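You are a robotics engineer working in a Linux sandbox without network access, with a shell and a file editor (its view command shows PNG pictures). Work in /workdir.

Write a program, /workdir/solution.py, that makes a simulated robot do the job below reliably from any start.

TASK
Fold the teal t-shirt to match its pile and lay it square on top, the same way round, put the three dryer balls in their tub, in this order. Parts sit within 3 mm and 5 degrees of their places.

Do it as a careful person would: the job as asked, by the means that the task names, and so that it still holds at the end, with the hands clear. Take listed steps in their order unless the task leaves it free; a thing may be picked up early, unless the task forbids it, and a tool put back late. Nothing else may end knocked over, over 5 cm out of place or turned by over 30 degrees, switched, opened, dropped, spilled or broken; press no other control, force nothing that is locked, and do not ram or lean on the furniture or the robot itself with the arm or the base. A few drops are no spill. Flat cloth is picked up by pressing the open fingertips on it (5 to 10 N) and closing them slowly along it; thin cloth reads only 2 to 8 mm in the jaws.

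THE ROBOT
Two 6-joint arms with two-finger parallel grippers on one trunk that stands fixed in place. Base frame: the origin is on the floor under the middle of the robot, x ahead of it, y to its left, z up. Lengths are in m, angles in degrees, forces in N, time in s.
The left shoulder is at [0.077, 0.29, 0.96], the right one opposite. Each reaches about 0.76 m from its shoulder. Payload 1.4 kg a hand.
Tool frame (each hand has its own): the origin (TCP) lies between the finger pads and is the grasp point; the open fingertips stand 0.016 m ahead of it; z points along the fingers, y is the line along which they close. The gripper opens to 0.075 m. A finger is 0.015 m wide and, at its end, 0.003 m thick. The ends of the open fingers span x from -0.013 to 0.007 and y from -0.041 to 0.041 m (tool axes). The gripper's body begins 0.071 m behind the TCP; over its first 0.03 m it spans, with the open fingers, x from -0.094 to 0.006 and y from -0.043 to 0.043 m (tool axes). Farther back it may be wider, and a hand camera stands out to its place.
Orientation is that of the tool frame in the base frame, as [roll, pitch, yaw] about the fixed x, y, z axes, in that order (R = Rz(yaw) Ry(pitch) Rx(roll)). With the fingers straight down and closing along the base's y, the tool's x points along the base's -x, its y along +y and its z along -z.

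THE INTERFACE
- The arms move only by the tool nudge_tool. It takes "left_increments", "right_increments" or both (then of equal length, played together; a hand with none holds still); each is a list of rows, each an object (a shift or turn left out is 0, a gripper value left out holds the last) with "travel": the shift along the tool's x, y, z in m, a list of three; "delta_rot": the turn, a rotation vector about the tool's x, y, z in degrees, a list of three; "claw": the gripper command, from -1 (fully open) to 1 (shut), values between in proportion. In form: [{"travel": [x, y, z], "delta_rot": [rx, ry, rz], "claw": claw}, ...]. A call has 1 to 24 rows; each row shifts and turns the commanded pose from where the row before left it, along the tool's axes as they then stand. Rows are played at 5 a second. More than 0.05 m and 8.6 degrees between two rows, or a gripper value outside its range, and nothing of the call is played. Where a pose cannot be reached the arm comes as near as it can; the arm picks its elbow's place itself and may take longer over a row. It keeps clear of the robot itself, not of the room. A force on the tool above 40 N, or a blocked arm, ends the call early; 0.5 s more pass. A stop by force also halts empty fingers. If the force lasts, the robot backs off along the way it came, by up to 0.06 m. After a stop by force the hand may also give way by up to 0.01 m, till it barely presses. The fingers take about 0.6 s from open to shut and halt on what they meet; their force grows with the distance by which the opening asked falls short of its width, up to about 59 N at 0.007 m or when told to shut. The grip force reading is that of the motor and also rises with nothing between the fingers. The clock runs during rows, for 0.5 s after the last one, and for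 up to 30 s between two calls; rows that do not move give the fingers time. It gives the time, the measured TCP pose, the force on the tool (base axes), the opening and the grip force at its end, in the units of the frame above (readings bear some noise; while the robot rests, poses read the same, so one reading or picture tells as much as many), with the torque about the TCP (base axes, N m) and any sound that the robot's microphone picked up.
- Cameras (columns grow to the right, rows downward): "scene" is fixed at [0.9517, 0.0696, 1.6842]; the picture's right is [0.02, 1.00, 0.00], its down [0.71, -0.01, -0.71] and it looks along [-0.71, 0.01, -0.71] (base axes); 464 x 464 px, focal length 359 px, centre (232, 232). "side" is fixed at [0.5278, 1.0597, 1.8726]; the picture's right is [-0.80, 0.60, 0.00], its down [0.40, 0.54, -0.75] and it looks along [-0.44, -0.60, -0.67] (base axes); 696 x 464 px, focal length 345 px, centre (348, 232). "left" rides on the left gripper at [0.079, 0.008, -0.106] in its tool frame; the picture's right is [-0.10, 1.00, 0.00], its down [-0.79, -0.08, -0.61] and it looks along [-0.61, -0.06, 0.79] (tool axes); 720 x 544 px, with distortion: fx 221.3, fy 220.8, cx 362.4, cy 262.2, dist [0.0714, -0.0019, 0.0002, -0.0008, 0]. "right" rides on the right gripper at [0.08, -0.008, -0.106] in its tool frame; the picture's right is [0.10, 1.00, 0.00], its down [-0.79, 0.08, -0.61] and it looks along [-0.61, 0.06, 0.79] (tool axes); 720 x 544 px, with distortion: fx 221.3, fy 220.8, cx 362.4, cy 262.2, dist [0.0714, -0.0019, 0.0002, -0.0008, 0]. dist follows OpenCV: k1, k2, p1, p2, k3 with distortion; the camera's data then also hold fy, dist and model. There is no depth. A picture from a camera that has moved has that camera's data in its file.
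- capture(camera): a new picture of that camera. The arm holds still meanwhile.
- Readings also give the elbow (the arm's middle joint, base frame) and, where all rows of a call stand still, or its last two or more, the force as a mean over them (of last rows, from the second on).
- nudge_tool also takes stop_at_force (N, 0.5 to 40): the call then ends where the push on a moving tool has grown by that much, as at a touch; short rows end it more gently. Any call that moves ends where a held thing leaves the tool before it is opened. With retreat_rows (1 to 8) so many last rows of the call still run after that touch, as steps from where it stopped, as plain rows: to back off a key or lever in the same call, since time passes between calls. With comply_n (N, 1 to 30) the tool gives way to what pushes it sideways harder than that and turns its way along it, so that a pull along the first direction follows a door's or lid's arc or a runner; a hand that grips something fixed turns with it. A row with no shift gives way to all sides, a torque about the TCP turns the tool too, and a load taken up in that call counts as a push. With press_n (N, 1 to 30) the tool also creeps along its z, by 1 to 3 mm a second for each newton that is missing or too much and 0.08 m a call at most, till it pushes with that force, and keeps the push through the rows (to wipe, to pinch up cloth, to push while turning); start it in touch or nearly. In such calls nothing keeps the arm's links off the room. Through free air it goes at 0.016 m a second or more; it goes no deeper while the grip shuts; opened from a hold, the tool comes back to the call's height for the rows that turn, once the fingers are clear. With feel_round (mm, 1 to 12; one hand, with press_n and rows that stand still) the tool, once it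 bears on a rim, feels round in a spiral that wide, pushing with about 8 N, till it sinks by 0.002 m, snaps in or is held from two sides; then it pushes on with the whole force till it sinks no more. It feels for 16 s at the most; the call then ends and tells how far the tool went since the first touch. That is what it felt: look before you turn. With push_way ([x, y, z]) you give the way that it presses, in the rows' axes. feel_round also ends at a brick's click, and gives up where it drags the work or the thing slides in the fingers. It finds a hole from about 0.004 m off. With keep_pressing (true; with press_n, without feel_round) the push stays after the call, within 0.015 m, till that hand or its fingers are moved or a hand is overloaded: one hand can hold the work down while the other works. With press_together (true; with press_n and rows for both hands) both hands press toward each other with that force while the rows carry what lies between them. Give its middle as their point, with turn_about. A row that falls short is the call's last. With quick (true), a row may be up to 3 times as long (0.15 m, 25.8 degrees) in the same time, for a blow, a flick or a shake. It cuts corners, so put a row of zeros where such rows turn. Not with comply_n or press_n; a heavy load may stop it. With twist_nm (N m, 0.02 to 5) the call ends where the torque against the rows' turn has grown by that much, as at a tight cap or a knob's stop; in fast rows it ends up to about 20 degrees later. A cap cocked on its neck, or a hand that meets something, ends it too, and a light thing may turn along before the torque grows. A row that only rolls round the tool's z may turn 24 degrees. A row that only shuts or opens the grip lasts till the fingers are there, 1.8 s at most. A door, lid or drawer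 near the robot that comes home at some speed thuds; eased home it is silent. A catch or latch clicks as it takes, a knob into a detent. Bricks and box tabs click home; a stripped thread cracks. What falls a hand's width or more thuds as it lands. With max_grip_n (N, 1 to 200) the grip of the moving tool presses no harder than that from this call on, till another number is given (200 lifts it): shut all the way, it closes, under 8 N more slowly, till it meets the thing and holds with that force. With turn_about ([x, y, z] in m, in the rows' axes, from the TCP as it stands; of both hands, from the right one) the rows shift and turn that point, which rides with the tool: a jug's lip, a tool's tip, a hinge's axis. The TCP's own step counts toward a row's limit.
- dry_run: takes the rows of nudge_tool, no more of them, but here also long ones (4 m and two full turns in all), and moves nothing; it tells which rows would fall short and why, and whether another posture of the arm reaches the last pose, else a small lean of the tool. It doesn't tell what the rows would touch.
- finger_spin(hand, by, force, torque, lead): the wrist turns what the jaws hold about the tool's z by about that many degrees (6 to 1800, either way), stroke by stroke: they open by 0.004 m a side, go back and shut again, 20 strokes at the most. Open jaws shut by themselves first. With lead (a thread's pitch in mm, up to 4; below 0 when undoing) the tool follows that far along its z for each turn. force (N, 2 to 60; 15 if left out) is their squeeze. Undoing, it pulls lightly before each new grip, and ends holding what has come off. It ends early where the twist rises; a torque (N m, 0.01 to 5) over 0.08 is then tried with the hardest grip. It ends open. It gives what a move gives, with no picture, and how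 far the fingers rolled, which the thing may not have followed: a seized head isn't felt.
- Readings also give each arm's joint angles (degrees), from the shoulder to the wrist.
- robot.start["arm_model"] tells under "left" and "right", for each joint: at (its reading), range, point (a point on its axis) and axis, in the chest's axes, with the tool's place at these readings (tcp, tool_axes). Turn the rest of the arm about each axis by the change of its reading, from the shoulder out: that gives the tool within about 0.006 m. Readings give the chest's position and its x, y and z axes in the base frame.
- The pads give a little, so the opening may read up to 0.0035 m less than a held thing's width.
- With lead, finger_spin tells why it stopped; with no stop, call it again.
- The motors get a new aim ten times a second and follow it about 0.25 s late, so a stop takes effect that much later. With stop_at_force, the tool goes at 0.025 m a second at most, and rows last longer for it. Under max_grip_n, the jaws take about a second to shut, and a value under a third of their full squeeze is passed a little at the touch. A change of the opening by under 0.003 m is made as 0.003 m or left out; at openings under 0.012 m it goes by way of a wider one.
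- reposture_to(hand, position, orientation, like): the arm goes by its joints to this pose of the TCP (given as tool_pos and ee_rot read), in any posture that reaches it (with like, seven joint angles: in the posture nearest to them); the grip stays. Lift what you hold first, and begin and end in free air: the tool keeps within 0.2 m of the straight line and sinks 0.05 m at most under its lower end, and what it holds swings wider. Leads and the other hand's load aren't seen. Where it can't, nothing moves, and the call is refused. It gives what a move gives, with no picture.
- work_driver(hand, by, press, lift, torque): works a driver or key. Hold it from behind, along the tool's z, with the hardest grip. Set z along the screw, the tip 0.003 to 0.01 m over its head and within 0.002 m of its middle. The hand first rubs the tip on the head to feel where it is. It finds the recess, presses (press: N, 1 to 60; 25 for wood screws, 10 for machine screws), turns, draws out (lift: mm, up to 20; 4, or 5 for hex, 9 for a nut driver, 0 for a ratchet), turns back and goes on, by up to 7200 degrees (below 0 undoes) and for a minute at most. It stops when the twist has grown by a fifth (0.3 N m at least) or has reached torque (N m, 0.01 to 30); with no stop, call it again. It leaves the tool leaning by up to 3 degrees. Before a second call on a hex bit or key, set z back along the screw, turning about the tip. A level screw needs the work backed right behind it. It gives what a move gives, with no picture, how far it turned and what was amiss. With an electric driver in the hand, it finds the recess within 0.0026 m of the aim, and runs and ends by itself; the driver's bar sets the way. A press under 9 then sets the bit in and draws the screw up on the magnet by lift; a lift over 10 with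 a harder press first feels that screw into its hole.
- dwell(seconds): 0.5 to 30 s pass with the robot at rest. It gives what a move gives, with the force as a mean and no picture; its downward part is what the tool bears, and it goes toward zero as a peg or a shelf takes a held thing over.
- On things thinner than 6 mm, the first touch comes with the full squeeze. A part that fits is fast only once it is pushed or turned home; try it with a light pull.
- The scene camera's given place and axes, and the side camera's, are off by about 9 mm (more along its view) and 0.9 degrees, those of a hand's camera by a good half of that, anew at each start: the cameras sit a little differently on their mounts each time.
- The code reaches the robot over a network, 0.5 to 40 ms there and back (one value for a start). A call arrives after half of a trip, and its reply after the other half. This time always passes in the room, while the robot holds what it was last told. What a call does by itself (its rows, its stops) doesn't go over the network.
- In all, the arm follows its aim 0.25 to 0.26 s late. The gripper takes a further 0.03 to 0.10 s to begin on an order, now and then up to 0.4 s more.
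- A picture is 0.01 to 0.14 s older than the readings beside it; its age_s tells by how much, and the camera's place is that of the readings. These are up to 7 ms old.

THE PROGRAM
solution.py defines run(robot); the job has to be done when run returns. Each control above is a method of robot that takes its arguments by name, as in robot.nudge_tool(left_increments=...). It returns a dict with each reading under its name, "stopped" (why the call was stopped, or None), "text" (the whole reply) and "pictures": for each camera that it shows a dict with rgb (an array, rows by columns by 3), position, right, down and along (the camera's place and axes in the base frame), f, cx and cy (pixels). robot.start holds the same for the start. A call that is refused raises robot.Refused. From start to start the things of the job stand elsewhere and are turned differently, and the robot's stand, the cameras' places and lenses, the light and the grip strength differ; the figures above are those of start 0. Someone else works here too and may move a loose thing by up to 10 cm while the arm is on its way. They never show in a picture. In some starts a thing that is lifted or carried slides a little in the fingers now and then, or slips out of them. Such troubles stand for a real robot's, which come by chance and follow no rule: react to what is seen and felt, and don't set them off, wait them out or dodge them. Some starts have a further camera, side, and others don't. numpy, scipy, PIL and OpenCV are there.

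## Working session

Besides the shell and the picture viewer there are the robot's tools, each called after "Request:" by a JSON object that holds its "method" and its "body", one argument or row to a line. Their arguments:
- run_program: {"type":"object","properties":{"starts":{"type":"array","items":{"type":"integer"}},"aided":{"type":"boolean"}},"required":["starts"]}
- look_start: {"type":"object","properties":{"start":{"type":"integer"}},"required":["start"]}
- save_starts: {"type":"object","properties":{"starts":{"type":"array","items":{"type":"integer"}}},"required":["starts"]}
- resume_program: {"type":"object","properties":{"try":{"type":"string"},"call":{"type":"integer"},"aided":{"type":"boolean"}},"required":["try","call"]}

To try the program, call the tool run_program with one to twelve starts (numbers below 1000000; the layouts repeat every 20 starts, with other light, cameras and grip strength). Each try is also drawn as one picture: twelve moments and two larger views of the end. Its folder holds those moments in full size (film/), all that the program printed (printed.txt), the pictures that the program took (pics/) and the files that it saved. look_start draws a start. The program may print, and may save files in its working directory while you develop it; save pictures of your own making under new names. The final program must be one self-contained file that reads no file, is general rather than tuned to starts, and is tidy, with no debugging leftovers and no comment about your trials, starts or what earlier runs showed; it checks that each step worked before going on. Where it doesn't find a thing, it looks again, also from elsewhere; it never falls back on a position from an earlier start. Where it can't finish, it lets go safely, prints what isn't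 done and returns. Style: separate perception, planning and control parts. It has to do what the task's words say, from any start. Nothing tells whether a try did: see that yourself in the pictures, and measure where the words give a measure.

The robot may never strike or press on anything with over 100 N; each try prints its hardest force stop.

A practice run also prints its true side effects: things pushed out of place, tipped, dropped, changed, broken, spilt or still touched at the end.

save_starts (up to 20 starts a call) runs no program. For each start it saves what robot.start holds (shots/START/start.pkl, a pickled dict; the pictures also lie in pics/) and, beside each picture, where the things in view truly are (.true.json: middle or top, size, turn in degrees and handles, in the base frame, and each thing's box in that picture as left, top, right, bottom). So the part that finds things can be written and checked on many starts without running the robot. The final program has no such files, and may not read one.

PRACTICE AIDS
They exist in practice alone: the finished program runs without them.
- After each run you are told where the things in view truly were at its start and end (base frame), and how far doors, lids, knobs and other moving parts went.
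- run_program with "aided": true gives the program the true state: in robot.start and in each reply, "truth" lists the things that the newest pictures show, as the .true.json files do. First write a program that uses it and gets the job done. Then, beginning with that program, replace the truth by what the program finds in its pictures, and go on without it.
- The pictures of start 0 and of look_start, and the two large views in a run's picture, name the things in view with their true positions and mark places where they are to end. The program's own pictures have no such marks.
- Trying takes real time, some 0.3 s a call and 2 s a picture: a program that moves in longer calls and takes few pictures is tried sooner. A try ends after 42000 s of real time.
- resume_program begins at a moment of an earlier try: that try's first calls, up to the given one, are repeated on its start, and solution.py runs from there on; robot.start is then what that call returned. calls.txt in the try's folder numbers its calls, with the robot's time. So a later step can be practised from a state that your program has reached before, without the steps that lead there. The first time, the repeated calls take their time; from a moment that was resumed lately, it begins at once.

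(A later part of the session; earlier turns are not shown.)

```bash
cd /workdir; cat src/60_job.py
```

```text
# ======================================================================================
# The job: the shirt
# ======================================================================================

MOST_STARTS, MOST_LAYS = 5, 4
HELD_BACK, PEEK_LEAN = 0.06, -18.0  # how far short of its place a sleeve halts for a look at the fold, and the hand's lean there
FOLD_ROUNDING, FOLD_TOLERANCE = 0.0, 0.02
FOLD_LOOP = 0.014  # of the length, that the round fold across takes up
THICKNESS, TAPER, LIP, LAST_PITCH = 0.004, 0.09, 0.015, 15.0
LEAST_FLAT, LEAST_MATCH, SIZE_TOLERANCE = 0.82, 0.78, 0.06
HEM_END = 0.025  # from the middle line, to which the sides of the hem are carried
EXTRA_WIDTH, EXTRA_LENGTH = 0.006, 0.014  # of the folded shirt, over the outline of the pile's rounded top


class ShirtJob:
    """Folds the shirt and lays it on the pile. Each step looks first, and gives the step that is to follow."""

    def __init__(self, arms, scout, handler):
        self.arms, self.scout, self.handler = arms, scout, handler
        self.first_grips, self.starts, self.lays = [], 1, 0
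        self.lay = self.body = self.sighting = None

    def run(self):
        """Go through the steps, trying again or starting over after trouble; tells whether the shirt got done."""
        step, failures = self.open_up, 0
        while step is not None and self.starts <= MOST_STARTS:
            try:
                step, failures = step(), 0
            except Trouble as trouble:
                print(f"{step.__name__}: {trouble}")
                self.handler.put_down()
                failures += 1
                if failures > 2 or isinstance(trouble, OutOfReach):
                    step, failures = self.start_over("the step does not come off"), 0
        return step is None

    def start_over(self, reason, grips=()):
        print(f"starting over: {reason}")
        self.first_grips, self.starts, self.lays = list(grips), self.starts + 1, 0
        return self.open_up

    def open_up(self):
        """Get hold of two tips of the shirt that lie far apart, and lay it out doubled between them."""
        scout, handler, table = self.scout, self.handler, self.scout.table
        firsts, self.first_grips = self.first_grips, []
        cloth = scout.find("left", scout.shirt_in)
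        if cloth is None:
            return self.fetch
        middle = cloth.places.mean(0)
        grips = firsts + sorted(grips_at_tips(cloth, middle, 10), key=lambda grip: grip.edge[0] > middle[0] + 0.03)
        for pick in range(4):
            try:
                held = handler.pinch({"left": grips}, cloth)["left"]
            except OutOfReach:
                return self.fetch
            by_corner = pick > 0 or any(distance(held, first.edge) < 0.04 for first in firsts)
            handler.trail_out()
            scout.go("right", (table.near + 0.07, table.right + 0.03, table.height + 0.31), 16)
            cloth = scout.shirt_in([scout.eyes.look("right")])
            if cloth is None:
                raise Trouble("the shirt is not in sight")
            grips = grips_at_tips(cloth, self.arms.tip("left")[:2], 3)
            long_enough = distance(grips[0].edge, self.arms.tip("left")[:2]) > NECK[1] - 0.01 * pick
            if by_corner and long_enough and handler.choose_grip("right", grips[:1]):
                break
            handler.let_go()
        else:
            raise Trouble("no two tips of the shirt could be had")
        handler.pinch({"right": grips[:1]}, cloth)
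        self.lay = handler.lay_out(BY_TIPS)
        return self.spread_out

    def fetch(self):
        """Bring the shirt back to the free part of the table from where only the right hand reaches it."""
        scout, handler = self.scout, self.handler
        cloths = scout.find("right", lambda views: find_cloths(views, scout.pile.height, within=scout.table.cells(WORK_AREA)))
        if cloths is None:
            raise Trouble("the shirt is not in sight")
        cloth = max(cloths, key=lambda cloth: (scout.pile.outside(cloth.places) > 0.01).sum())
        grips = grips_at_tips(cloth, scout.pile.middle, 8)
        handler.pinch({"right": [replace(grip, bite=0.04) for grip in grips]}, cloth)
        handler.carry([[{"right": self.arms.tip("right") + (0, 0, 0.2)}]], 0.24, handler.headings())
        handler.put_down()
        return self.start_over("the shirt was out of the left hand's reach")

    def spread_out(self):
        """Take the laid shirt where it will hang more open, and lay it again: in the end by its hem, front down."""
        cloth = self.scout.look_at_shirt()
        spread = find_spread(cloth, self.lay)
        if spread.lies_open() and wearers_right(cloth) * left_of(spread.outline().way)[1] < 0:
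            return self.start_over("the shirt would come to lie front up", grips_to_start_over(cloth, spread))
        for grips, laying in holds_for(cloth, spread) if self.lays < MOST_LAYS else []:
            with suppress(OutOfReach):
                self.handler.pinch(grips, cloth)
                self.lay, self.lays = self.handler.lay_out(laying), self.lays + 1
                return self.measure if laying == BY_HEM else self.spread_out
        return self.start_over("the shirt does not come open", grips_to_start_over(cloth, spread))

    def measure(self):
        """See that the shirt lies flat and front down, and where its middle line runs."""
        cloth = self.scout.look_at_shirt(THICKNESS)
        flat = find_halved(cloth) if BY_HEM.back else find_flat(cloth)
        if BY_HEM.back:
            self.lay = replace(flat.lay, span=0.34)
        if flat.overlap < LEAST_FLAT:
            return self.spread_out
        self.body, self.sighting = find_body(cloth, flat), cloth
        return self.fold_sleeves

    def follow_body(self):
        """Look at the partly folded shirt, and move its body along if it has shifted."""
        cloth = self.scout.look_at_shirt(THICKNESS)
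        shift = find_drift(self.sighting, cloth)[0]
        self.body, self.sighting = replace(self.body, middle=self.body.middle + shift), cloth
        core = cloth.grid.paint(Box(self.body.place(0.12, 0), self.body.way, 0.14, 0.13, 0.0).corners())
        if cloth.mask[core].mean() < 0.95:
            raise Trouble("the shirt no longer lies flat")
        return cloth

    @property
    def width(self):
        return self.scout.pile.width + EXTRA_WIDTH

    def fold_sleeves(self):
        """Fold both shoulders in to the width of the pile."""
        for side in (1, -1):
            cloth = self.follow_body()
            if side_edge(cloth, self.body, side, 0.25, 0.48).max(initial=0) > self.width / 2 + 2 * FOLD_TOLERANCE:
                other = shoulder_edge(cloth, self.body, -side) or self.width / 2
                self.fold_sleeve(cloth, side, self.width - other if abs(other - self.width / 2) < 0.025 else self.width / 2)
        return self.fold_hem

    def fold_sleeve(self, cloth, side, line):
        """Carry a sleeve over the back, until the fold is seen to lie this far from the middle line."""
        scout, handler, arms, body = self.scout, self.handler, self.arms, self.body
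        grip, inward = sleeve_grip(cloth, body, side), unit(-side * left_of(body.way) - TAPER * body.way)
        held = handler.pinch({"left": [grip]}, cloth)["left"]
        start, heading = arms.tip("left")[:2], {"left": heading_of(-body.way)}
        halt = start + (2 * (side * body.local(held)[1] - line) - 0.015 - HELD_BACK) * inward
        arc = fold_arc(start, halt, scout.table.height, 0.04 + THICKNESS)
        handler.carry([[{"left": place} for place in arc]], 0.16, heading, PEEK_LEAN)
        close = scout.close_up(scout.eyes.look("left"), cloth, halt, 0.26)
        edge = close and find_fold(cloth, close, body, side)
        rest = HELD_BACK if edge is None else np.clip(2 * (edge - line) - FOLD_ROUNDING, -0.02, 0.16)
        handler.carry([[{"left": at(halt + share * rest * inward, scout.table.height + height)}
                        for share, height in ((0.8, 0.036 + THICKNESS), (1.0, 0.02 + THICKNESS))]], 0.12, heading)
        handler.let_go()

    def fold_hem(self):
        """Fold both sides of the hem in, nearly to the middle line."""
        handler = self.handler
        for side in (1, -1) if BY_HEM.back else (1, -1, 1, -1):
            cloth, body = self.follow_body(), self.body
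            low = body.length - length_of(cloth, body) if BY_HEM.back else 0.0
            if side_edge(cloth, body, side, low, low + 0.12).max(initial=0) > self.width / 2 + FOLD_TOLERANCE + (0.01 if BY_HEM.back else 0):
                held = handler.pinch({"left": hem_grips(cloth, body, side, low)}, cloth)["left"]
                start = self.arms.tip("left")[:2]
                end = start - (body.local(held)[1] - side * HEM_END) * left_of(body.way)
                handler.carry([[{"left": place} for place in fold_arc(start, end, self.scout.table.height, 0.016 + THICKNESS)]],
                              0.16, handler.headings())
                handler.let_go()
        return self.stack if BY_HEM.back else self.fold_across

    def fold_across(self):
        """Carry the hem over onto the shoulders."""
        scout, handler, floor = self.scout, self.handler, self.scout.table.height
        cloth = self.follow_body()
        strip = find_strip(cloth, self.body)
        if abs(strip.width - self.width) > 0.05 or cloth.match(strip) < 0.75:
            return self.start_over("the sides did not fold straight")
        held = handler.pinch({"left": [hem_middle_grip(cloth, strip)]}, cloth)["left"]
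        start = self.arms.tip("left")[:2]
        stroke = 2 * (strip.length / 2 - scout.pile.length - EXTRA_LENGTH - strip.local(held)[0]) - FOLD_LOOP
        handler.carry(([{"left": place} for place in fold_arc(start, start + (stroke - cut) * strip.way, floor, 0.03)]
                       for cut in (0, 0.01, 0.02)), 0.16, {"left": heading_of(-strip.way)}, -10.0)
        handler.let_go()
        return self.stack

    def stack(self):
        """Hang the folded shirt from its fold, carry it over the balls, and lay it on the pile, which turns its collar up."""
        scout, handler, arms = self.scout, self.handler, self.arms
        pile = scout.look_at_pile()
        cloth = scout.look_at_shirt(0.012)
        packet = box_around(cloth.places, AHEAD, cloth.height)
        if max(abs(packet.length - pile.length), abs(packet.width - pile.width)) > SIZE_TOLERANCE or cloth.match(packet) < LEAST_MATCH:
            return self.start_over("the folded shirt does not match the pile")
        held = {hand: packet.local(place) for hand, place in handler.pinch(fold_grips(cloth, packet), cloth).items()}
        starts = {hand: arms.tip(hand)[:2] - 0.003 * SIDE[hand] * left_of(packet.way) for hand in HANDS}
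        depth, fold = length_of(cloth, packet) - 0.006, np.mean([along for along, _ in held.values()])
        ends = {hand: pile.place(fold - along - (depth - LIP) / 2, across - 0.003 * SIDE[hand]) for hand, (along, across) in held.items()}
        handler.carry([[{hand: at(starts[hand] - back * depth * packet.way, height) for hand in HANDS} for back, height in
                        ((0.45, scout.table.height + 0.8 * depth), (0.3, pile.height + depth + 0.07))]],
                      0.2, handler.headings(), END_LEAN)
        headings = {hand: heading + heading_of(pile.way) - heading_of(packet.way) for hand, heading in handler.headings().items()}

        def station(ahead, height):
            return {hand: at(ends[hand] + ahead * pile.way, pile.height + height) for hand in HANDS}

        handler.carry(([station(0.06, depth + 0.08), station(far, depth + 0.03), station(far - 0.02, depth - 0.025),
                        station(0.35 * far, 0.5 * depth), station(0.015, 0.05), station(0, 0.022)]
                       for far in np.arange(depth + 0.03, depth - 0.08, -0.01)), (0.24, 0.15, 0.12, 0.12, 0.12, 0.12), headings, END_LEAN,
                      LAST_PITCH * np.array([0, 0, 0, 0.6, 1, 1]))
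        handler.let_go()
        return self.check_stack

    def check_stack(self):
        scout, pile = self.scout, self.scout.pile
        cloths = scout.find("right", lambda views: find_cloths(views, pile.height + 0.01))
        tops = [cloth for cloth in cloths or [] if pile.outside(cloth.places.mean(0)) < 0]
        if not tops or pile.outside(tops[0].rim).max() > 0.06:
            return self.start_over("the shirt does not lie square on the pile")
        return None


# ======================================================================================
# The job: the balls
# ======================================================================================

BALL_COUNT, BALL_SQUEEZE = 3, 15.0
RELEASE_HEIGHT = 0.018  # of a ball's middle over the tub's rim, so that the fingers open above the rim


class BallJob:
    """Puts the balls in their tub."""

    def __init__(self, arms, scout):
        self.arms, self.scout = arms, scout

    def run(self):
        """Move ball after ball, looking in between; gives the number of balls that are not seen in the tub."""
        missing = BALL_COUNT
        for _ in range(10):
            try:
                loose, inside = self.look()
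                missing = max(BALL_COUNT - len(inside), len(loose))
                if not loose:
                    break
                self.move_ball(loose, inside)
            except Trouble as trouble:
                print(f"balls: {trouble}")
                self.set_down()
        return missing

    def look(self):
        """The balls outside the tub, the nearest first, and those in it."""
        scout, table = self.scout, self.scout.table
        scout.make_way("right")
        scout.go("right", at((scout.tub.middle if scout.tub else table.board) - (0.18, 0.02), table.height + 0.26), 20)
        close = [scout.eyes.look("right")]
        scout.tub = find_tub(close, table) or scout.find("right", lambda views: find_tub(views, table))
        if scout.tub is None:
            raise Trouble("the tub is not in sight")
        inside = [ball for ball in find_balls(close, table.height + BALL_HEIGHT) if scout.tub.outside(ball) < 0]
        loose = []

        def all_found(views):
            loose[:] = [ball for ball in find_balls(views, table.height + BALL_HEIGHT) if scout.tub.outside(ball) > 0.005
                        and ball[0] > table.near]
            return len(loose) + len(inside) >= BALL_COUNT

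        if not scout.find("right", all_found) and not loose:
            scout.find("left", all_found)
        return sorted(loose, key=lambda ball: ball[0]), inside

    def reach(self, hand, place, obstacles, **options):
        """An attitude in which a hand can come down on a place; None if there is none."""
        floor = self.scout.table.height + BALL_HEIGHT - BALL_RADIUS
        for turn in rank_attitudes(hand, place - (0, 0, 0.012), floor, obstacles, **options):
            if self.arms.can_go({hand: [(place + (0, 0, height), turn) for height in (0.12, 0.0)]}):
                return turn
        return None

    def move_ball(self, loose, inside):
        arms, scout, ball = self.arms, self.scout, loose[0]
        obstacles = ball_spheres(loose[1:] + inside) + rim_spheres(scout.tub)
        hand = "right" if ball[1] < 0.08 else "left"
        scout.make_way(hand)
        nearest = min((sphere[:2] for sphere in obstacles), key=lambda place: distance(place, ball[:2]))
        turn = self.reach(hand, ball, obstacles, jaws=heading_of(nearest - ball[:2]) + 90 if distance(nearest, ball[:2]) < 0.07 else None)
        if turn is None:
            raise Trouble("a ball is out of reach")
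        arms.move({hand: [(ball + (0, 0, 0.14), turn), ball + (0, 0, HOVER)]}, (0.5, 0.24), FULL_OPENING)
        seen = find_balls([scout.eyes.look(hand)], ball[2], Grid(ball[:2] - 0.07, ball[:2] + 0.07))
        near = [other for other in seen if distance(other, ball) < 0.025]
        if not near:
            raise Trouble("a ball is no longer where it was seen")
        ball = near[0] - arms.lag(hand)
        arms.move({hand: [ball + (0, 0, 0.045), ball]}, 0.1)
        arms.grip([hand], 0.0, max_grip_n=BALL_SQUEEZE)
        self.check_hold(hand)
        arms.move({hand: [ball + (0, 0, 0.1)]}, 0.2)
        for spot in free_spots(scout.tub, inside):
            spot = at(spot, scout.tub.height + RELEASE_HEIGHT)
            turn = self.reach(hand, spot, obstacles, like=arms.wish[hand], tilt=40)
            if turn is not None:
                break
        else:
            raise Trouble("the tub is out of reach")
        arms.move({hand: [(spot + (0, 0, 0.05), turn)]}, 0.2, rest=1)
        self.check_hold(hand)
        arms.move({hand: [spot - arms.lag(hand)]}, 0.08)
        arms.grip([hand], 2 * BALL_RADIUS + 0.012)
        arms.rise([hand], 0.1)

    def holds(self, hand):
        return 1.4 * BALL_RADIUS < self.arms.opening(hand) < 2.3 * BALL_RADIUS

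    def check_hold(self, hand):
        if not self.holds(hand):
            raise Trouble("the ball is not between the fingers")

    def set_down(self):
        """Put a ball that is still in a hand down on the bare table."""
        arms, table = self.arms, self.scout.table
        for hand in filter(self.holds, HANDS):
            spot = np.array([table.near + 0.12, table.board[1] + 0.08, table.height + BALL_RADIUS + 0.003])
            with suppress(Trouble):
                arms.rise([hand], 0.08)
                arms.move({hand: [(spot + (0, 0, 0.12), attitude(bearing(hand, spot), 6)), spot]}, (0.2, 0.1))
                arms.grip([hand], FULL_OPENING)


def run(robot):
    arms = Arms(robot)
    scout = Scout(robot, arms)
    handler = Handler(arms, scout)
    undone = ["the shirt is not folded and on its pile", "the balls are not in their tub"]
    try:
        scout.survey()
        if ShirtJob(arms, scout, handler).run():
            missing = BallJob(arms, scout).run()
            undone = [f"{missing} of the balls are not seen in the tub"] if missing else []
    except Trouble as trouble:
        print(trouble)
    handler.let_go()
    with suppress(Trouble):
        scout.make_way("right")
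        scout.make_way("left")
    print("Not done: " + "; ".join(undone) if undone else "Done: the shirt lies on its pile and the balls are in their tub.")
```

```bash
cd /workdir; cat src/32_plans.py src/50_handling.py
```

```text
# ======================================================================================
# Planning: where to take hold of the shirt, and where to carry it
# ======================================================================================

PINCH_OPENING, PINCH_LEAN = 0.044, 39.0
END_GRIP, END_LEAN = 0.078, 24.0  # from the middle line and from upright, for holding the folded shirt by its fold
HEM_BITE, FOLD_BITE = 0.018, 0.03
SLEEVE_GRIP = None
ARC = ((0.2, 0.47), (0.5, 0.85), (0.8, 0.51), (1.0, 0.0))
SIDE = {"left": -1, "right": 1}  # the sign of a hand's side, across a shirt whose collar is toward the robot


@dataclass
class Grip:
    """A pinch at the cloth's outline: one finger goes on the cloth, a bite inward from the edge."""
    edge: np.ndarray
    inward: np.ndarray
    bite: float = 0.026
    like: Rotation = None
    straight: bool = False  # whether the edge runs on to both sides, so that only its distance can be seen
    opening: float = PINCH_OPENING

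    def middle(self, table, turn=None):
        """The place midway between the open fingers, both of which must come down on the table."""
        jaws = self.inward if turn is None else unit(turn.apply([0, 1, 0])[:2])
        middle = self.edge + self.bite * self.inward - jaws * np.sign(jaws @ self.inward) * self.opening / 2
        margin = np.abs(jaws) * self.opening / 2 + 0.017
        return np.array([max(middle[0], table.near + margin[0]), min(middle[1], table.left - margin[1])])


def grip_near(cloth, place, **options):
    """A grip at the point of the outline nearest to a place."""
    rim, places = cloth.rim, cloth.places
    edge = rim[np.linalg.norm(rim - place, axis=1).argmin()]
    return Grip(edge, unit(places[np.linalg.norm(places - edge, axis=1) < 0.04].mean(0) - edge), **options)


def grip_at_tip(cloth, place, outward, radius=0.06, **options):
    """A grip at the point that sticks out farthest along outward, near a place."""
    rim = cloth.rim
    apart = np.linalg.norm(rim - place, axis=1)
    rim = rim[apart < max(radius, apart.min() + 0.02)]
    height = rim @ unit(outward)
    return grip_near(cloth, rim[height > height.max() - 0.004].mean(0), **options)


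def grip_along(cloth, place, outward, **options):
    """A grip where the line from a place along outward last leaves the cloth."""
    offsets = cloth.rim - place
    edge = cloth.rim[(offsets @ outward - 10 * (np.abs(offsets @ left_of(outward)) - 0.002).clip(0)).argmax()]
    return Grip(edge, -outward, **options)


def grips_at_tips(cloth, place, count):
    """Grips at points that stick out far from a place, well apart, the farthest first."""
    rim, grips = cloth.rim, []
    while len(rim) and len(grips) < count:
        tip = rim[np.linalg.norm(rim - place, axis=1).argmax()]
        grips.append(grip_at_tip(cloth, tip, tip - place, 0.02))
        rim = rim[np.linalg.norm(rim - tip, axis=1) > 0.05]
    return grips


def grip_at_corner(cloth, spread, corner):
    return grip_at_tip(cloth, spread.place(corner), spread.way_at(corner, (np.sign(corner[0]), -1)))


def hem_grips(cloth, body, side, low=0.0):
    """Grips at one side of the shirt just above its hem, each farther up than the last."""
    return [grip_along(cloth, body.place(up - body.length / 2, 0), side * left_of(body.way), bite=0.022)
            for up in low + np.arange(0.03, 0.13, 0.012)]


@dataclass
class Laying:
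    """How the shirt is hung and laid from one kind of hold."""
    depth: float  # to which it hangs
    widest: float  # that the hands are drawn apart
    side: float  # where they go, left of the board
    end: float  # where they end, beyond the table's near edge
    slide: float  # how far they move on while its low end comes down; with none, that end dips below the table's edge
    speed: float = 0.24
    back: float = 0.0  # how far the hands then come back, which doubles the shirt


BY_TIPS = Laying(0.36, 0.56, 0.34, 0.355, 0.09)
BY_SLEEVES = Laying(0.41, 0.39, 0.31, 0.455, 0.09)
BY_HEM = Laying(0.47, 0.335, 0.315, 0.44, 0.0)


def holds_for(cloth, spread):
    """Grips by hand from which a laid shirt will hang more open, each with its laying, the best first."""
    def at_shoulder(across):
        point = shoulder_line(across)
        return point, grip_near(cloth, spread.place(point), bite=0.022), 0.01

    def at_sleeve_tip(side):
        point = np.array(SLEEVE_TIP) * (side, 1)
        return point, grip_at_tip(cloth, spread.place(point), spread.way_at(point, (side, 0.2)), 0.04), 0.0

    corners = [(point, grip_at_corner(cloth, spread, point), 0.04) for point in HEM_CORNERS]
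    pairs = [(corners, BY_HEM)]
    pairs += [((at_shoulder(-across), at_shoulder(across)),
               replace(BY_SLEEVES, depth=shoulder_line(across)[1] + 0.01, widest=2 * across + 0.01))
              for across in (0.19, 0.16, 0.22, 0.13)]
    pairs += [((corner, at_sleeve_tip(-np.sign(corner[0][0]))), BY_TIPS) for corner in corners]
    for pair, laying in pairs if spread.overlap > 0.72 else []:
        grips = sorted((grip for _, grip, _ in pair), key=lambda grip: -grip.edge[1])
        if grips[0].edge[1] - grips[1].edge[1] > 0.1 and all(
                spread.clearance(point) > least and distance(grip.edge, spread.place(point)) < 0.07 for point, grip, least in pair):
            yield {hand: [grip] for hand, grip in zip(HANDS, grips)}, laying


def wearers_right(cloth):
    """The side, across an open body, that is on the wearer's right. The left hand must hold it to lay the shirt front down."""
    return 1 if cloth.shows_print else -1


def grips_to_start_over(cloth, spread):
    """Grips for the left hand at the wearer's right hem corner if the body lies open, else at the tip that the right hand held."""
    if not spread.lies_open():
        return [grip_at_tip(cloth, spread.lay.middle - (0, spread.lay.span / 2), (0.3, -1.0))]
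    body, side = spread.outline(), wearers_right(cloth)
    corner = max(HEM_CORNERS, key=lambda corner: side * body.local(spread.place(corner))[1])
    return [grip_at_corner(cloth, spread, corner)] + hem_grips(cloth, body, side)


def sleeve_grip(cloth, body, side):
    """A grip at the end of a sleeve, the jaws across the shirt."""
    outward = side * left_of(body.way)
    if SLEEVE_GRIP:
        return grip_along(cloth, body.place(SLEEVE_GRIP - body.length / 2, 0), outward)
    tip = body.place(SLEEVE_TIP[1] - body.length / 2, side * SLEEVE_TIP[0])
    return replace(grip_at_tip(cloth, tip, outward + 0.15 * body.way, 0.12), inward=-outward)


def hem_middle_grip(cloth, strip):
    """A grip at the middle of the narrow shirt's hem, the jaws across it so that they take both folded sides too."""
    edge = grip_along(cloth, strip.middle, -strip.way).edge
    return Grip(edge + HEM_BITE * strip.way, left_of(strip.way), PINCH_OPENING / 2)


def fold_grips(cloth, packet):
    """Grips, by hand, at the far end of the folded shirt, the hands back to back."""
    return {hand: [grip_along(cloth, packet.place(0, -SIDE[hand] * END_GRIP), packet.way, bite=FOLD_BITE, straight=True,
                              opening=FOLD_BITE + 0.016,
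                              like=attitude(heading_of(packet.way) + 85 * SIDE[hand], END_LEAN))] for hand in HANDS}


def levelled(told, seen):
    """The attitude to tell a hand so that its jaws stand level, when it was told one attitude and is seen in another."""
    jaws = seen.apply([0, 1, 0])
    return Rotation.from_rotvec(-np.clip(np.arcsin(jaws[2]), -0.11, 0.11) * unit(np.cross(jaws, [0, 0, 1]))) * told


def give_at(hand, place):
    """About how far an arm gives way upward for each newton that it presses with at this place."""
    return np.interp(distance(place[:2], SHOULDER[hand][:2]), (0.22, 0.3, 0.38, 0.45, 0.62), (0.0007, 0.0013, 0.0023, 0.003, 0.0045))


def fold_arc(start, end, base, drop):
    """Places that carry a pinched edge over to the far side of a fold without dragging what lies flat."""
    half = distance(start, end) / 2
    return [at(start + share * (end - start), base + max(half * height, drop)) for share, height in ARC]


def carry_pose(hand, tip, heading, lean, pitch, floor, obstacles):
    """A pose with the fingertips at tip and the fingers about down at this heading, as far as reach and room allow."""
    out = bearing(hand, tip)
    wish = Rotation.from_euler("y", -pitch, degrees=True) * attitude(out + np.clip(wrap(heading - out), -95, 95), lean)
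    place = tip - fingertip_offset(wish.as_matrix())
    for _ in range(2):
        turn = lean_into_reach(hand, place[None], Rotation.concatenate([wish]))[0]
        place = tip - fingertip_offset(turn.as_matrix())
    if room_for(place, turn.as_matrix(), floor, obstacles) > 0.012:
        return place, wish
    for turn in rank_attitudes(hand, tip, floor, obstacles, like=turn, tilt=90, above=0.03):
        return tip - fingertip_offset(turn.as_matrix()), turn
    raise Trouble(f"the {hand} hand has no room at {tip.round(2)}")


def pair_places(middle, span, way, height):
    """Places of both hands, span apart and square to a way, the left hand on its left."""
    return {hand: at(middle - SIDE[hand] * left_of(way) * span / 2, height) for hand in HANDS}


# ======================================================================================
# Planning: the balls
# ======================================================================================

def ball_spheres(balls):
    return [np.r_[ball, BALL_RADIUS] for ball in balls]


def rim_spheres(tub):
    corners = tub.corners(-0.01)
    return [np.r_[place, tub.height - 0.012, 0.012] for first, second in zip(corners, np.roll(corners, 1, axis=0))
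            for place in np.linspace(first, second, 5, endpoint=False)]


def free_spots(tub, inside):
    """Places over the tub at which to let a ball go, those clear of the balls in it and near the robot first."""
    spread = tub.width / 2 - BALL_RADIUS - 0.014
    spots = [tub.place(along, across) for along in (-spread, 0, spread) for across in (-spread, spread, 0)]
    return sorted(spots, key=lambda spot: -min([distance(spot, ball[:2]) for ball in inside] + [2.2 * BALL_RADIUS]))


# ======================================================================================
# Control: looking about
# ======================================================================================

# Poses (place, lean) from which a hand's camera shows its side of the table: the usual two, then two more.
LOOKOUTS = {"left": [((0.42, 0.22, 1.07), 22), ((0.25, 0.22, 1.05), 13), ((0.3, 0.02, 1.08), 20), ((0.3, 0.45, 1.08), 20)],
            "right": [((0.42, -0.25, 1.07), 22), ((0.26, -0.36, 1.07), 19), ((0.3, -0.5, 1.08), 20), ((0.3, -0.15, 1.08), 20)]}
PARKING = {"left": ((0.3, 0.48, 1.05), 15), "right": LOOKOUTS["right"][1]}
FINGER_LENGTH = 0.016


class Scout:
    """Looks about, and keeps what is known of the table and of the things that stand on it."""

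    def __init__(self, robot, arms):
        self.arms, self.eyes = arms, Eyes(robot, arms)
        self.start_views = {hand: View(robot.start["pictures"][hand], arms.place(hand), arms.turn(hand), arms.opening(hand))
                            for hand in HANDS}
        self.table = self.pile = self.tub = None
        self.balls = []

    def go(self, hand, place, lean):
        """Take an empty hand up and to a pose high over the table."""
        arms = self.arms
        if self.table and arms.tip(hand)[2] < self.table.height + 0.1:
            arms.rise([hand], 0.11)
        if distance(arms.aim[hand][0], place) > 0.005:
            arms.swing_to(hand, place, attitude(0, lean), FULL_OPENING)

    def make_way(self, hand):
        """Park the other hand; this one first, if it is the farther over on the wrong side."""
        other = OTHER[hand]
        if self.arms.place(hand)[1] * SIDE[hand] > max(self.arms.place(other)[1] * SIDE[other], 0.1):
            self.go(hand, *PARKING[hand])
        self.go(other, *PARKING[other])

    def find(self, hand, finder):
        """What finder makes of a hand's views from its usual lookouts or, failing that, from more of them; else None."""
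        self.make_way(hand)
        views, found = [], None
        for lookout in LOOKOUTS[hand]:
            self.go(hand, *lookout)
            views.append(self.eyes.look(hand))
            found = finder(views) if len(views) > 1 else None
            if found:
                break
        return found or None

    def calibrate(self):
        views = {hand: [self.start_views[hand]] for hand in HANDS}
        for index in (0, 1):
            self.arms.move({hand: [(LOOKOUTS[hand][index][0], attitude(0, LOOKOUTS[hand][index][1]))] for hand in HANDS},
                           0.7, FULL_OPENING)
            for hand in HANDS:
                views[hand].append(self.eyes.shoot(hand))
        for hand in HANDS:
            self.eyes.calibrate(hand, views[hand])
        return views["left"][1:], views["right"][1:]

    def survey(self):
        """Put the cameras right, and find the table, the pile, the balls and the tub."""
        left, right = self.calibrate()
        height = find_table_height(left + right)
        table = find_table(left + right, height) or self.find("right", lambda views: find_table(left + views, height))
        pile = find_pile(right, height + 0.03) or self.find("right", lambda views: find_pile(views, height + 0.03))
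        if table is None or pile is None:
            raise Trouble("the table with the balls, or the pile, is not in sight")
        rgb, seen = from_above(left, WORK_AREA, height)
        bare = places_of(WORK_AREA, morph(WORK_AREA, is_wood(rgb) & seen, cv2.MORPH_ERODE, 0.07))
        spot = bare[np.linalg.norm(bare - (table.near + 0.18, table.left - 0.15), axis=1).argmin()]
        heights = self.feel_heights({"left": at(spot, height), "right": at(pile.middle, pile.height)})
        self.table = find_table(left + right + list(self.start_views.values()), heights["left"]) or table
        self.pile = find_pile(right, heights["right"]) or pile
        self.balls, self.tub = find_balls(right, self.table.height + BALL_HEIGHT), find_tub(right, self.table)

    def feel_heights(self, places):
        """Lower the fingers onto surfaces that are about at these places; gives the surfaces' heights."""
        arms, heights = self.arms, {}
        arms.move({hand: [(place + (0, 0, 0.12), attitude(bearing(hand, place), 8)), place + (0, 0, 0.04)]
                   for hand, place in places.items()}, (0.5, 0.15), opening=0.02, rest=1)
        sag = {hand: arms.lag(hand)[2] for hand in places}
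        for _ in range(12):
            arms.move({hand: [arms.aim[hand][0] - (0, 0, 0.007)] for hand in places if hand not in heights}, 0.035)
            heights.update({hand: arms.place(hand)[2] - FINGER_LENGTH for hand in places
                            if hand not in heights and arms.lag(hand)[2] - sag[hand] > 0.007})
            if len(heights) == len(places):
                break
        arms.rise(places, 0.12)
        if len(heights) < len(places):
            raise Trouble("there is no surface where one was seen")
        return heights

    def shirt_in(self, views, thickness=0.004):
        """The largest teal thing on the table to the left of the pile; None if there is none."""
        beside_pile = WORK_AREA.points(0)[..., 1] > self.pile.corners(0.03)[:, 1].max()
        cloths = find_cloths(views, self.table.height + thickness, within=self.table.cells(WORK_AREA) & beside_pile)
        return cloths[0] if cloths else None

    def look_at_shirt(self, thickness=0.004):
        cloth = self.find("left", lambda views: self.shirt_in(views, thickness))
        if cloth is None:
            raise Trouble("the shirt is not in sight")
        return cloth

    def look_at_pile(self):
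        pile = self.find("right", lambda views: find_pile(views, self.pile.height))
        if pile is None:
            raise Trouble("the pile is not in sight")
        self.pile = pile
        return pile

    def close_up(self, view, cloth, place, reach):
        """The part of a sighting of the shirt that lies around a place, as a closer view shows it; None if it does not."""
        grid = Grid(place - reach, place + reach)
        within = cloth.grid.value(cloth.seen, grid.points(0))
        return next(iter(find_cloths([view], cloth.height, grid, 0.0005, within)), None)

    def shift_at(self, view, cloth, grip):
        """How far from its place in a sighting a grip shows in a closer view."""
        close = self.close_up(view, cloth, grip.edge, 0.12)
        if close is not None:
            around = np.linalg.norm(close.grid.points(0)[..., :2] - grip.edge, axis=-1) < 0.065
            shift, misfit = find_shift(cloth, close, around, 0.024)
            if misfit < 0.22:
                return grip.inward * (shift @ grip.inward) if grip.straight else shift
        raise Trouble("the shirt is no longer where it was seen")

    def floor_at(self, place):
        return self.pile.height if self.pile.outside(place) < 0.03 else self.table.height

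    def obstacles(self):
        return ball_spheres(self.balls) + (rim_spheres(self.tub) if self.tub else [])


# ======================================================================================
# Control: handling cloth
# ======================================================================================

HOVER, PRESS_FORCE = 0.07, 8.0
LEAST_HOLD = 0.0008


class Handler:
    """The ways in which the hands take, carry and lay cloth."""

    def __init__(self, arms, scout):
        self.arms, self.scout = arms, scout
        self.holding, self.pressing = set(), False

    def holds(self, hand):
        return self.arms.opening(hand) > LEAST_HOLD

    def headings(self):
        return {hand: self.arms.heading(hand) for hand in self.holding}

    def span(self):
        return distance(self.arms.tip("left")[:2], self.arms.tip("right")[:2])

    def over(self, grip, turn, height):
        """The TCP's place when the fingertips stand this high over a grip."""
        middle = grip.middle(self.scout.table, turn)
        return at(middle, self.scout.floor_at(middle) + height) - fingertip_offset(turn.as_matrix())

    def choose_grip(self, hand, grips, others=()):
        """The first of these grips that a hand can get at from where it is, and its attitude there; else None."""
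        obstacles = self.scout.obstacles() + list(others)
        if OTHER[hand] in self.holding:
            obstacles += hand_body(*self.arms.aim[OTHER[hand]])
        for grip in grips:
            middle = grip.middle(self.scout.table)
            floor = self.scout.floor_at(middle)
            for turn in rank_attitudes(hand, at(middle, floor), floor, obstacles, heading_of(grip.inward), grip.like,
                                       most_lean=PINCH_LEAN):
                if self.arms.can_go({hand: [(self.over(grip, turn, height), turn) for height in (0.15, HOVER, -0.03)]}):
                    return grip, turn
        return None

    def approach(self, choices):
        """Bring each hand over the first of its grips that it can get at; gives these grips and the attitudes."""
        chosen, bodies = {}, []
        for hand, grips in choices.items():
            if OTHER[hand] not in self.holding | set(chosen):
                self.scout.make_way(hand)
            chosen[hand] = self.choose_grip(hand, grips, bodies)
            if chosen[hand] is None:
                raise OutOfReach(f"the {hand} hand cannot get at the shirt")
            grip, turn = chosen[hand]
            self.arms.move({hand: [(self.over(grip, turn, height), turn) for height in (0.15, HOVER)]}, (0.6, 0.3), grip.opening)
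            bodies = hand_body(self.over(grip, turn, 0), turn)
        return chosen

    def press(self, poses):
        """Bring the open fingertips down to poses on a surface, and press them on it."""
        arms = self.arms
        resting = {hand: arms.push(hand) for hand in poses}
        depths = {hand: max(PRESS_FORCE * give_at(hand, place) - 0.004, 0.003) for hand, (place, _) in poses.items()}
        arms.move({hand: [(place + (0, 0, 0.018), turn), place - (0, 0, 0.003), place - (0, 0, depths[hand])]
                   for hand, (place, turn) in poses.items()}, (0.14, 0.036, 0.075))
        for _ in range(2):
            missing = {hand: PRESS_FORCE - arms.push(hand) + resting[hand] for hand in poses}
            paths = {hand: [arms.aim[hand][0] - (0, 0, min(missing[hand] * give_at(hand, place), 0.014))]
                     for hand, (place, _) in poses.items() if missing[hand] > 2}
            if paths:
                arms.move(paths, 0.075)

    def pinch(self, choices, cloth):
        """Take the cloth with each hand at one of its grips; gives the places of this sighting that the hands then hold."""
        arms, chosen = self.arms, self.approach(choices)
        held, empty = {}, list(chosen)
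        for deeper in (0.0, 0.008, 0.016):
            shifts, poses = {}, {}
            for hand in empty:
                view, (grip, turn) = self.scout.eyes.look(hand), chosen[hand]
                shifts[hand], turn = self.scout.shift_at(view, cloth, grip), levelled(turn, view.turn)
                chosen[hand] = grip, turn
                poses[hand] = self.over(replace(grip, edge=grip.edge + shifts[hand], bite=grip.bite + deeper), turn, 0), turn
            self.press(poses)
            self.holding, self.pressing = self.holding | set(empty), True
            arms.grip(empty, 0.0)
            held.update({hand: arms.tip(hand)[:2] - shifts[hand] for hand in empty})
            empty = [hand for hand in empty if not self.holds(hand)]
            if not empty:
                return held
            self.holding -= set(empty)
            arms.rise(empty, 0.06)
            arms.move({hand: [self.over(*chosen[hand], HOVER)] for hand in empty}, 0.2, chosen[empty[0]][0].opening)
        raise Trouble(f"the {empty[0]} hand gets no cloth between its fingers")

    def carry(self, routes, speeds, headings, lean=0.0, pitches=0.0):
        """Take the holding hands along the first route that they can go: stations, each a place for every hand's fingertips."""
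        scout, arms = self.scout, self.arms
        for stations in routes:
            try:
                paths = {hand: [carry_pose(hand, station[hand], headings[hand], lean, pitch, scout.floor_at(station[hand]),
                                           scout.obstacles())
                                for station, pitch in zip(stations, np.broadcast_to(pitches, len(stations)))]
                         for hand in stations[0]}
            except Trouble:
                continue
            paces = list(np.broadcast_to(speeds, len(stations)))
            if self.pressing:
                paths = {hand: [at(arms.aim[hand][0], arms.place(hand)[2] + 0.005)] + path for hand, path in paths.items()}
                paces.insert(0, 0.2)
            if arms.can_go(paths):
                self.pressing = False
                arms.move(paths, paces)
                if not all(self.holds(hand) for hand in self.holding):
                    raise Trouble("the shirt has slipped out of a hand")
                return stations
        raise Trouble("the hands cannot carry the shirt that way")

    def let_go(self):
        hands, self.holding, self.pressing = sorted(self.holding), set(), False
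        if hands:
            with suppress(Trouble):
                self.arms.grip(hands, 0.03)
                if min(self.arms.turn(hand).apply([0, 0, -1])[2] for hand in hands) < np.cos(np.radians(20)):
                    self.arms.move({hand: [self.arms.aim[hand][0] + self.arms.turn(hand).apply([0, 0, -0.04])] for hand in hands}, 0.2)
            self.arms.rise(hands, 0.13)

    def put_down(self):
        """Lower whatever the hands still hold onto the free part of the table, and let go."""
        arms, table = self.arms, self.scout.table
        with suppress(Trouble):
            for hand in [hand for hand in self.holding if not self.holds(hand)]:
                self.holding.remove(hand)
                self.scout.go(hand, *PARKING[hand])
            tips = {hand: arms.tip(hand) for hand in self.holding}
            middle = np.mean(list(tips.values()) or [at(table.board, 0)], axis=0)
            if middle[2] > table.height + 0.12:
                spot = np.array([table.near + 0.17, table.right + (0.28 if "left" in tips else 0.19)])
                highs = table.height + np.array([0.55, 0.45, 0.35]) if middle[1] < table.right + 0.12 else [middle[2]]
                self.carry(([{hand: place + tip - middle for hand, tip in tips.items()}
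                             for place in (at(middle, high), at(spot, high), at(spot, table.height + 0.09))] for high in highs),
                           0.3, self.headings())
        self.let_go()

    def trail_out(self):
        """Hang the shirt from the left hand and draw it out along the table, which leaves its lowest tip at the far end."""
        table, start = self.scout.table, self.arms.tip("left")
        first, last = np.array([table.near + 0.12, table.right + 0.02]), np.array([table.near + 0.19, table.left - 0.06])
        path = [at((start[:2] + first) / 2, table.height + 0.45), at(first, table.height + 0.6),
                at(last - (0, 0.04), table.height + 0.06), at(last, table.height + 0.02)]
        self.carry([[{"left": place} for place in path]], (0.45, 0.45, 0.3, 0.15), self.headings())

    def hang(self, laying):
        """Lift the shirt clear with both hands and draw it taut; gives the hands' span and their headings."""
        table, arms, span = self.scout.table, self.arms, self.span()
        swing = 90 - heading_of(arms.tip("left") - arms.tip("right"))
        headings = {hand: heading + swing for hand, heading in self.headings().items()}
        middle, height = np.array([table.near + 0.14, table.right + max(laying.side, 0.31)]), table.height + laying.depth + 0.06
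        self.carry([[{hand: arms.tip(hand) + (0, 0, 0.09) for hand in HANDS}]], 0.2, self.headings())
        self.carry([[pair_places(middle, span, AHEAD, height)]], 0.4, headings)
        while span < laying.widest:
            span += 0.02
            self.carry([[pair_places(middle, span, AHEAD, height)]], 0.1, headings)
            if span - self.span() > 0.014:
                return self.span(), headings
        return span, headings

    def lay_out(self, laying):
        """Hang the shirt from both hands, then lay it on the table by drawing it away from the robot."""
        (span, headings), table, depth = self.hang(laying), self.scout.table, laying.depth

        def station(ahead, height):
            return pair_places(np.array([table.near + ahead, table.right + laying.side]), span, AHEAD, table.height + height)

        starts = (-0.035, -0.025, -0.015, 0.0, 0.03)
        first = self.carry(([station(start, depth + 0.04)] for start in starts), 0.15, headings)[0]
        start = first["left"][0] - table.near
        last = self.carry(([station(start + laying.slide, depth - 0.04), station(end - 0.04, 0.07), station(end, 0.035 if laying.back else 0.02)]
                           for end in laying.end - np.array([0, 0.015, 0.03])), (0.2, laying.speed, 0.12), headings)[-1]
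        if laying.back:
            tips = {hand: self.arms.tip(hand)[:2] for hand in HANDS}
            arcs = {hand: fold_arc(at(tips[hand], 0)[:2] * (1, 0) + (0, last[hand][1]), np.array([tips[hand][0] - laying.back, last[hand][1]]),
                                   table.height, 0.028) for hand in HANDS}
            self.carry([[dict(zip(HANDS, places)) for places in zip(*arcs.values())]], (0.24, 0.24, 0.24, 0.15), headings, 0.0, (0, 0, 15, 30))
        self.let_go()
        return Lay((last["left"] + last["right"])[:2] / 2, span, -AHEAD)
```

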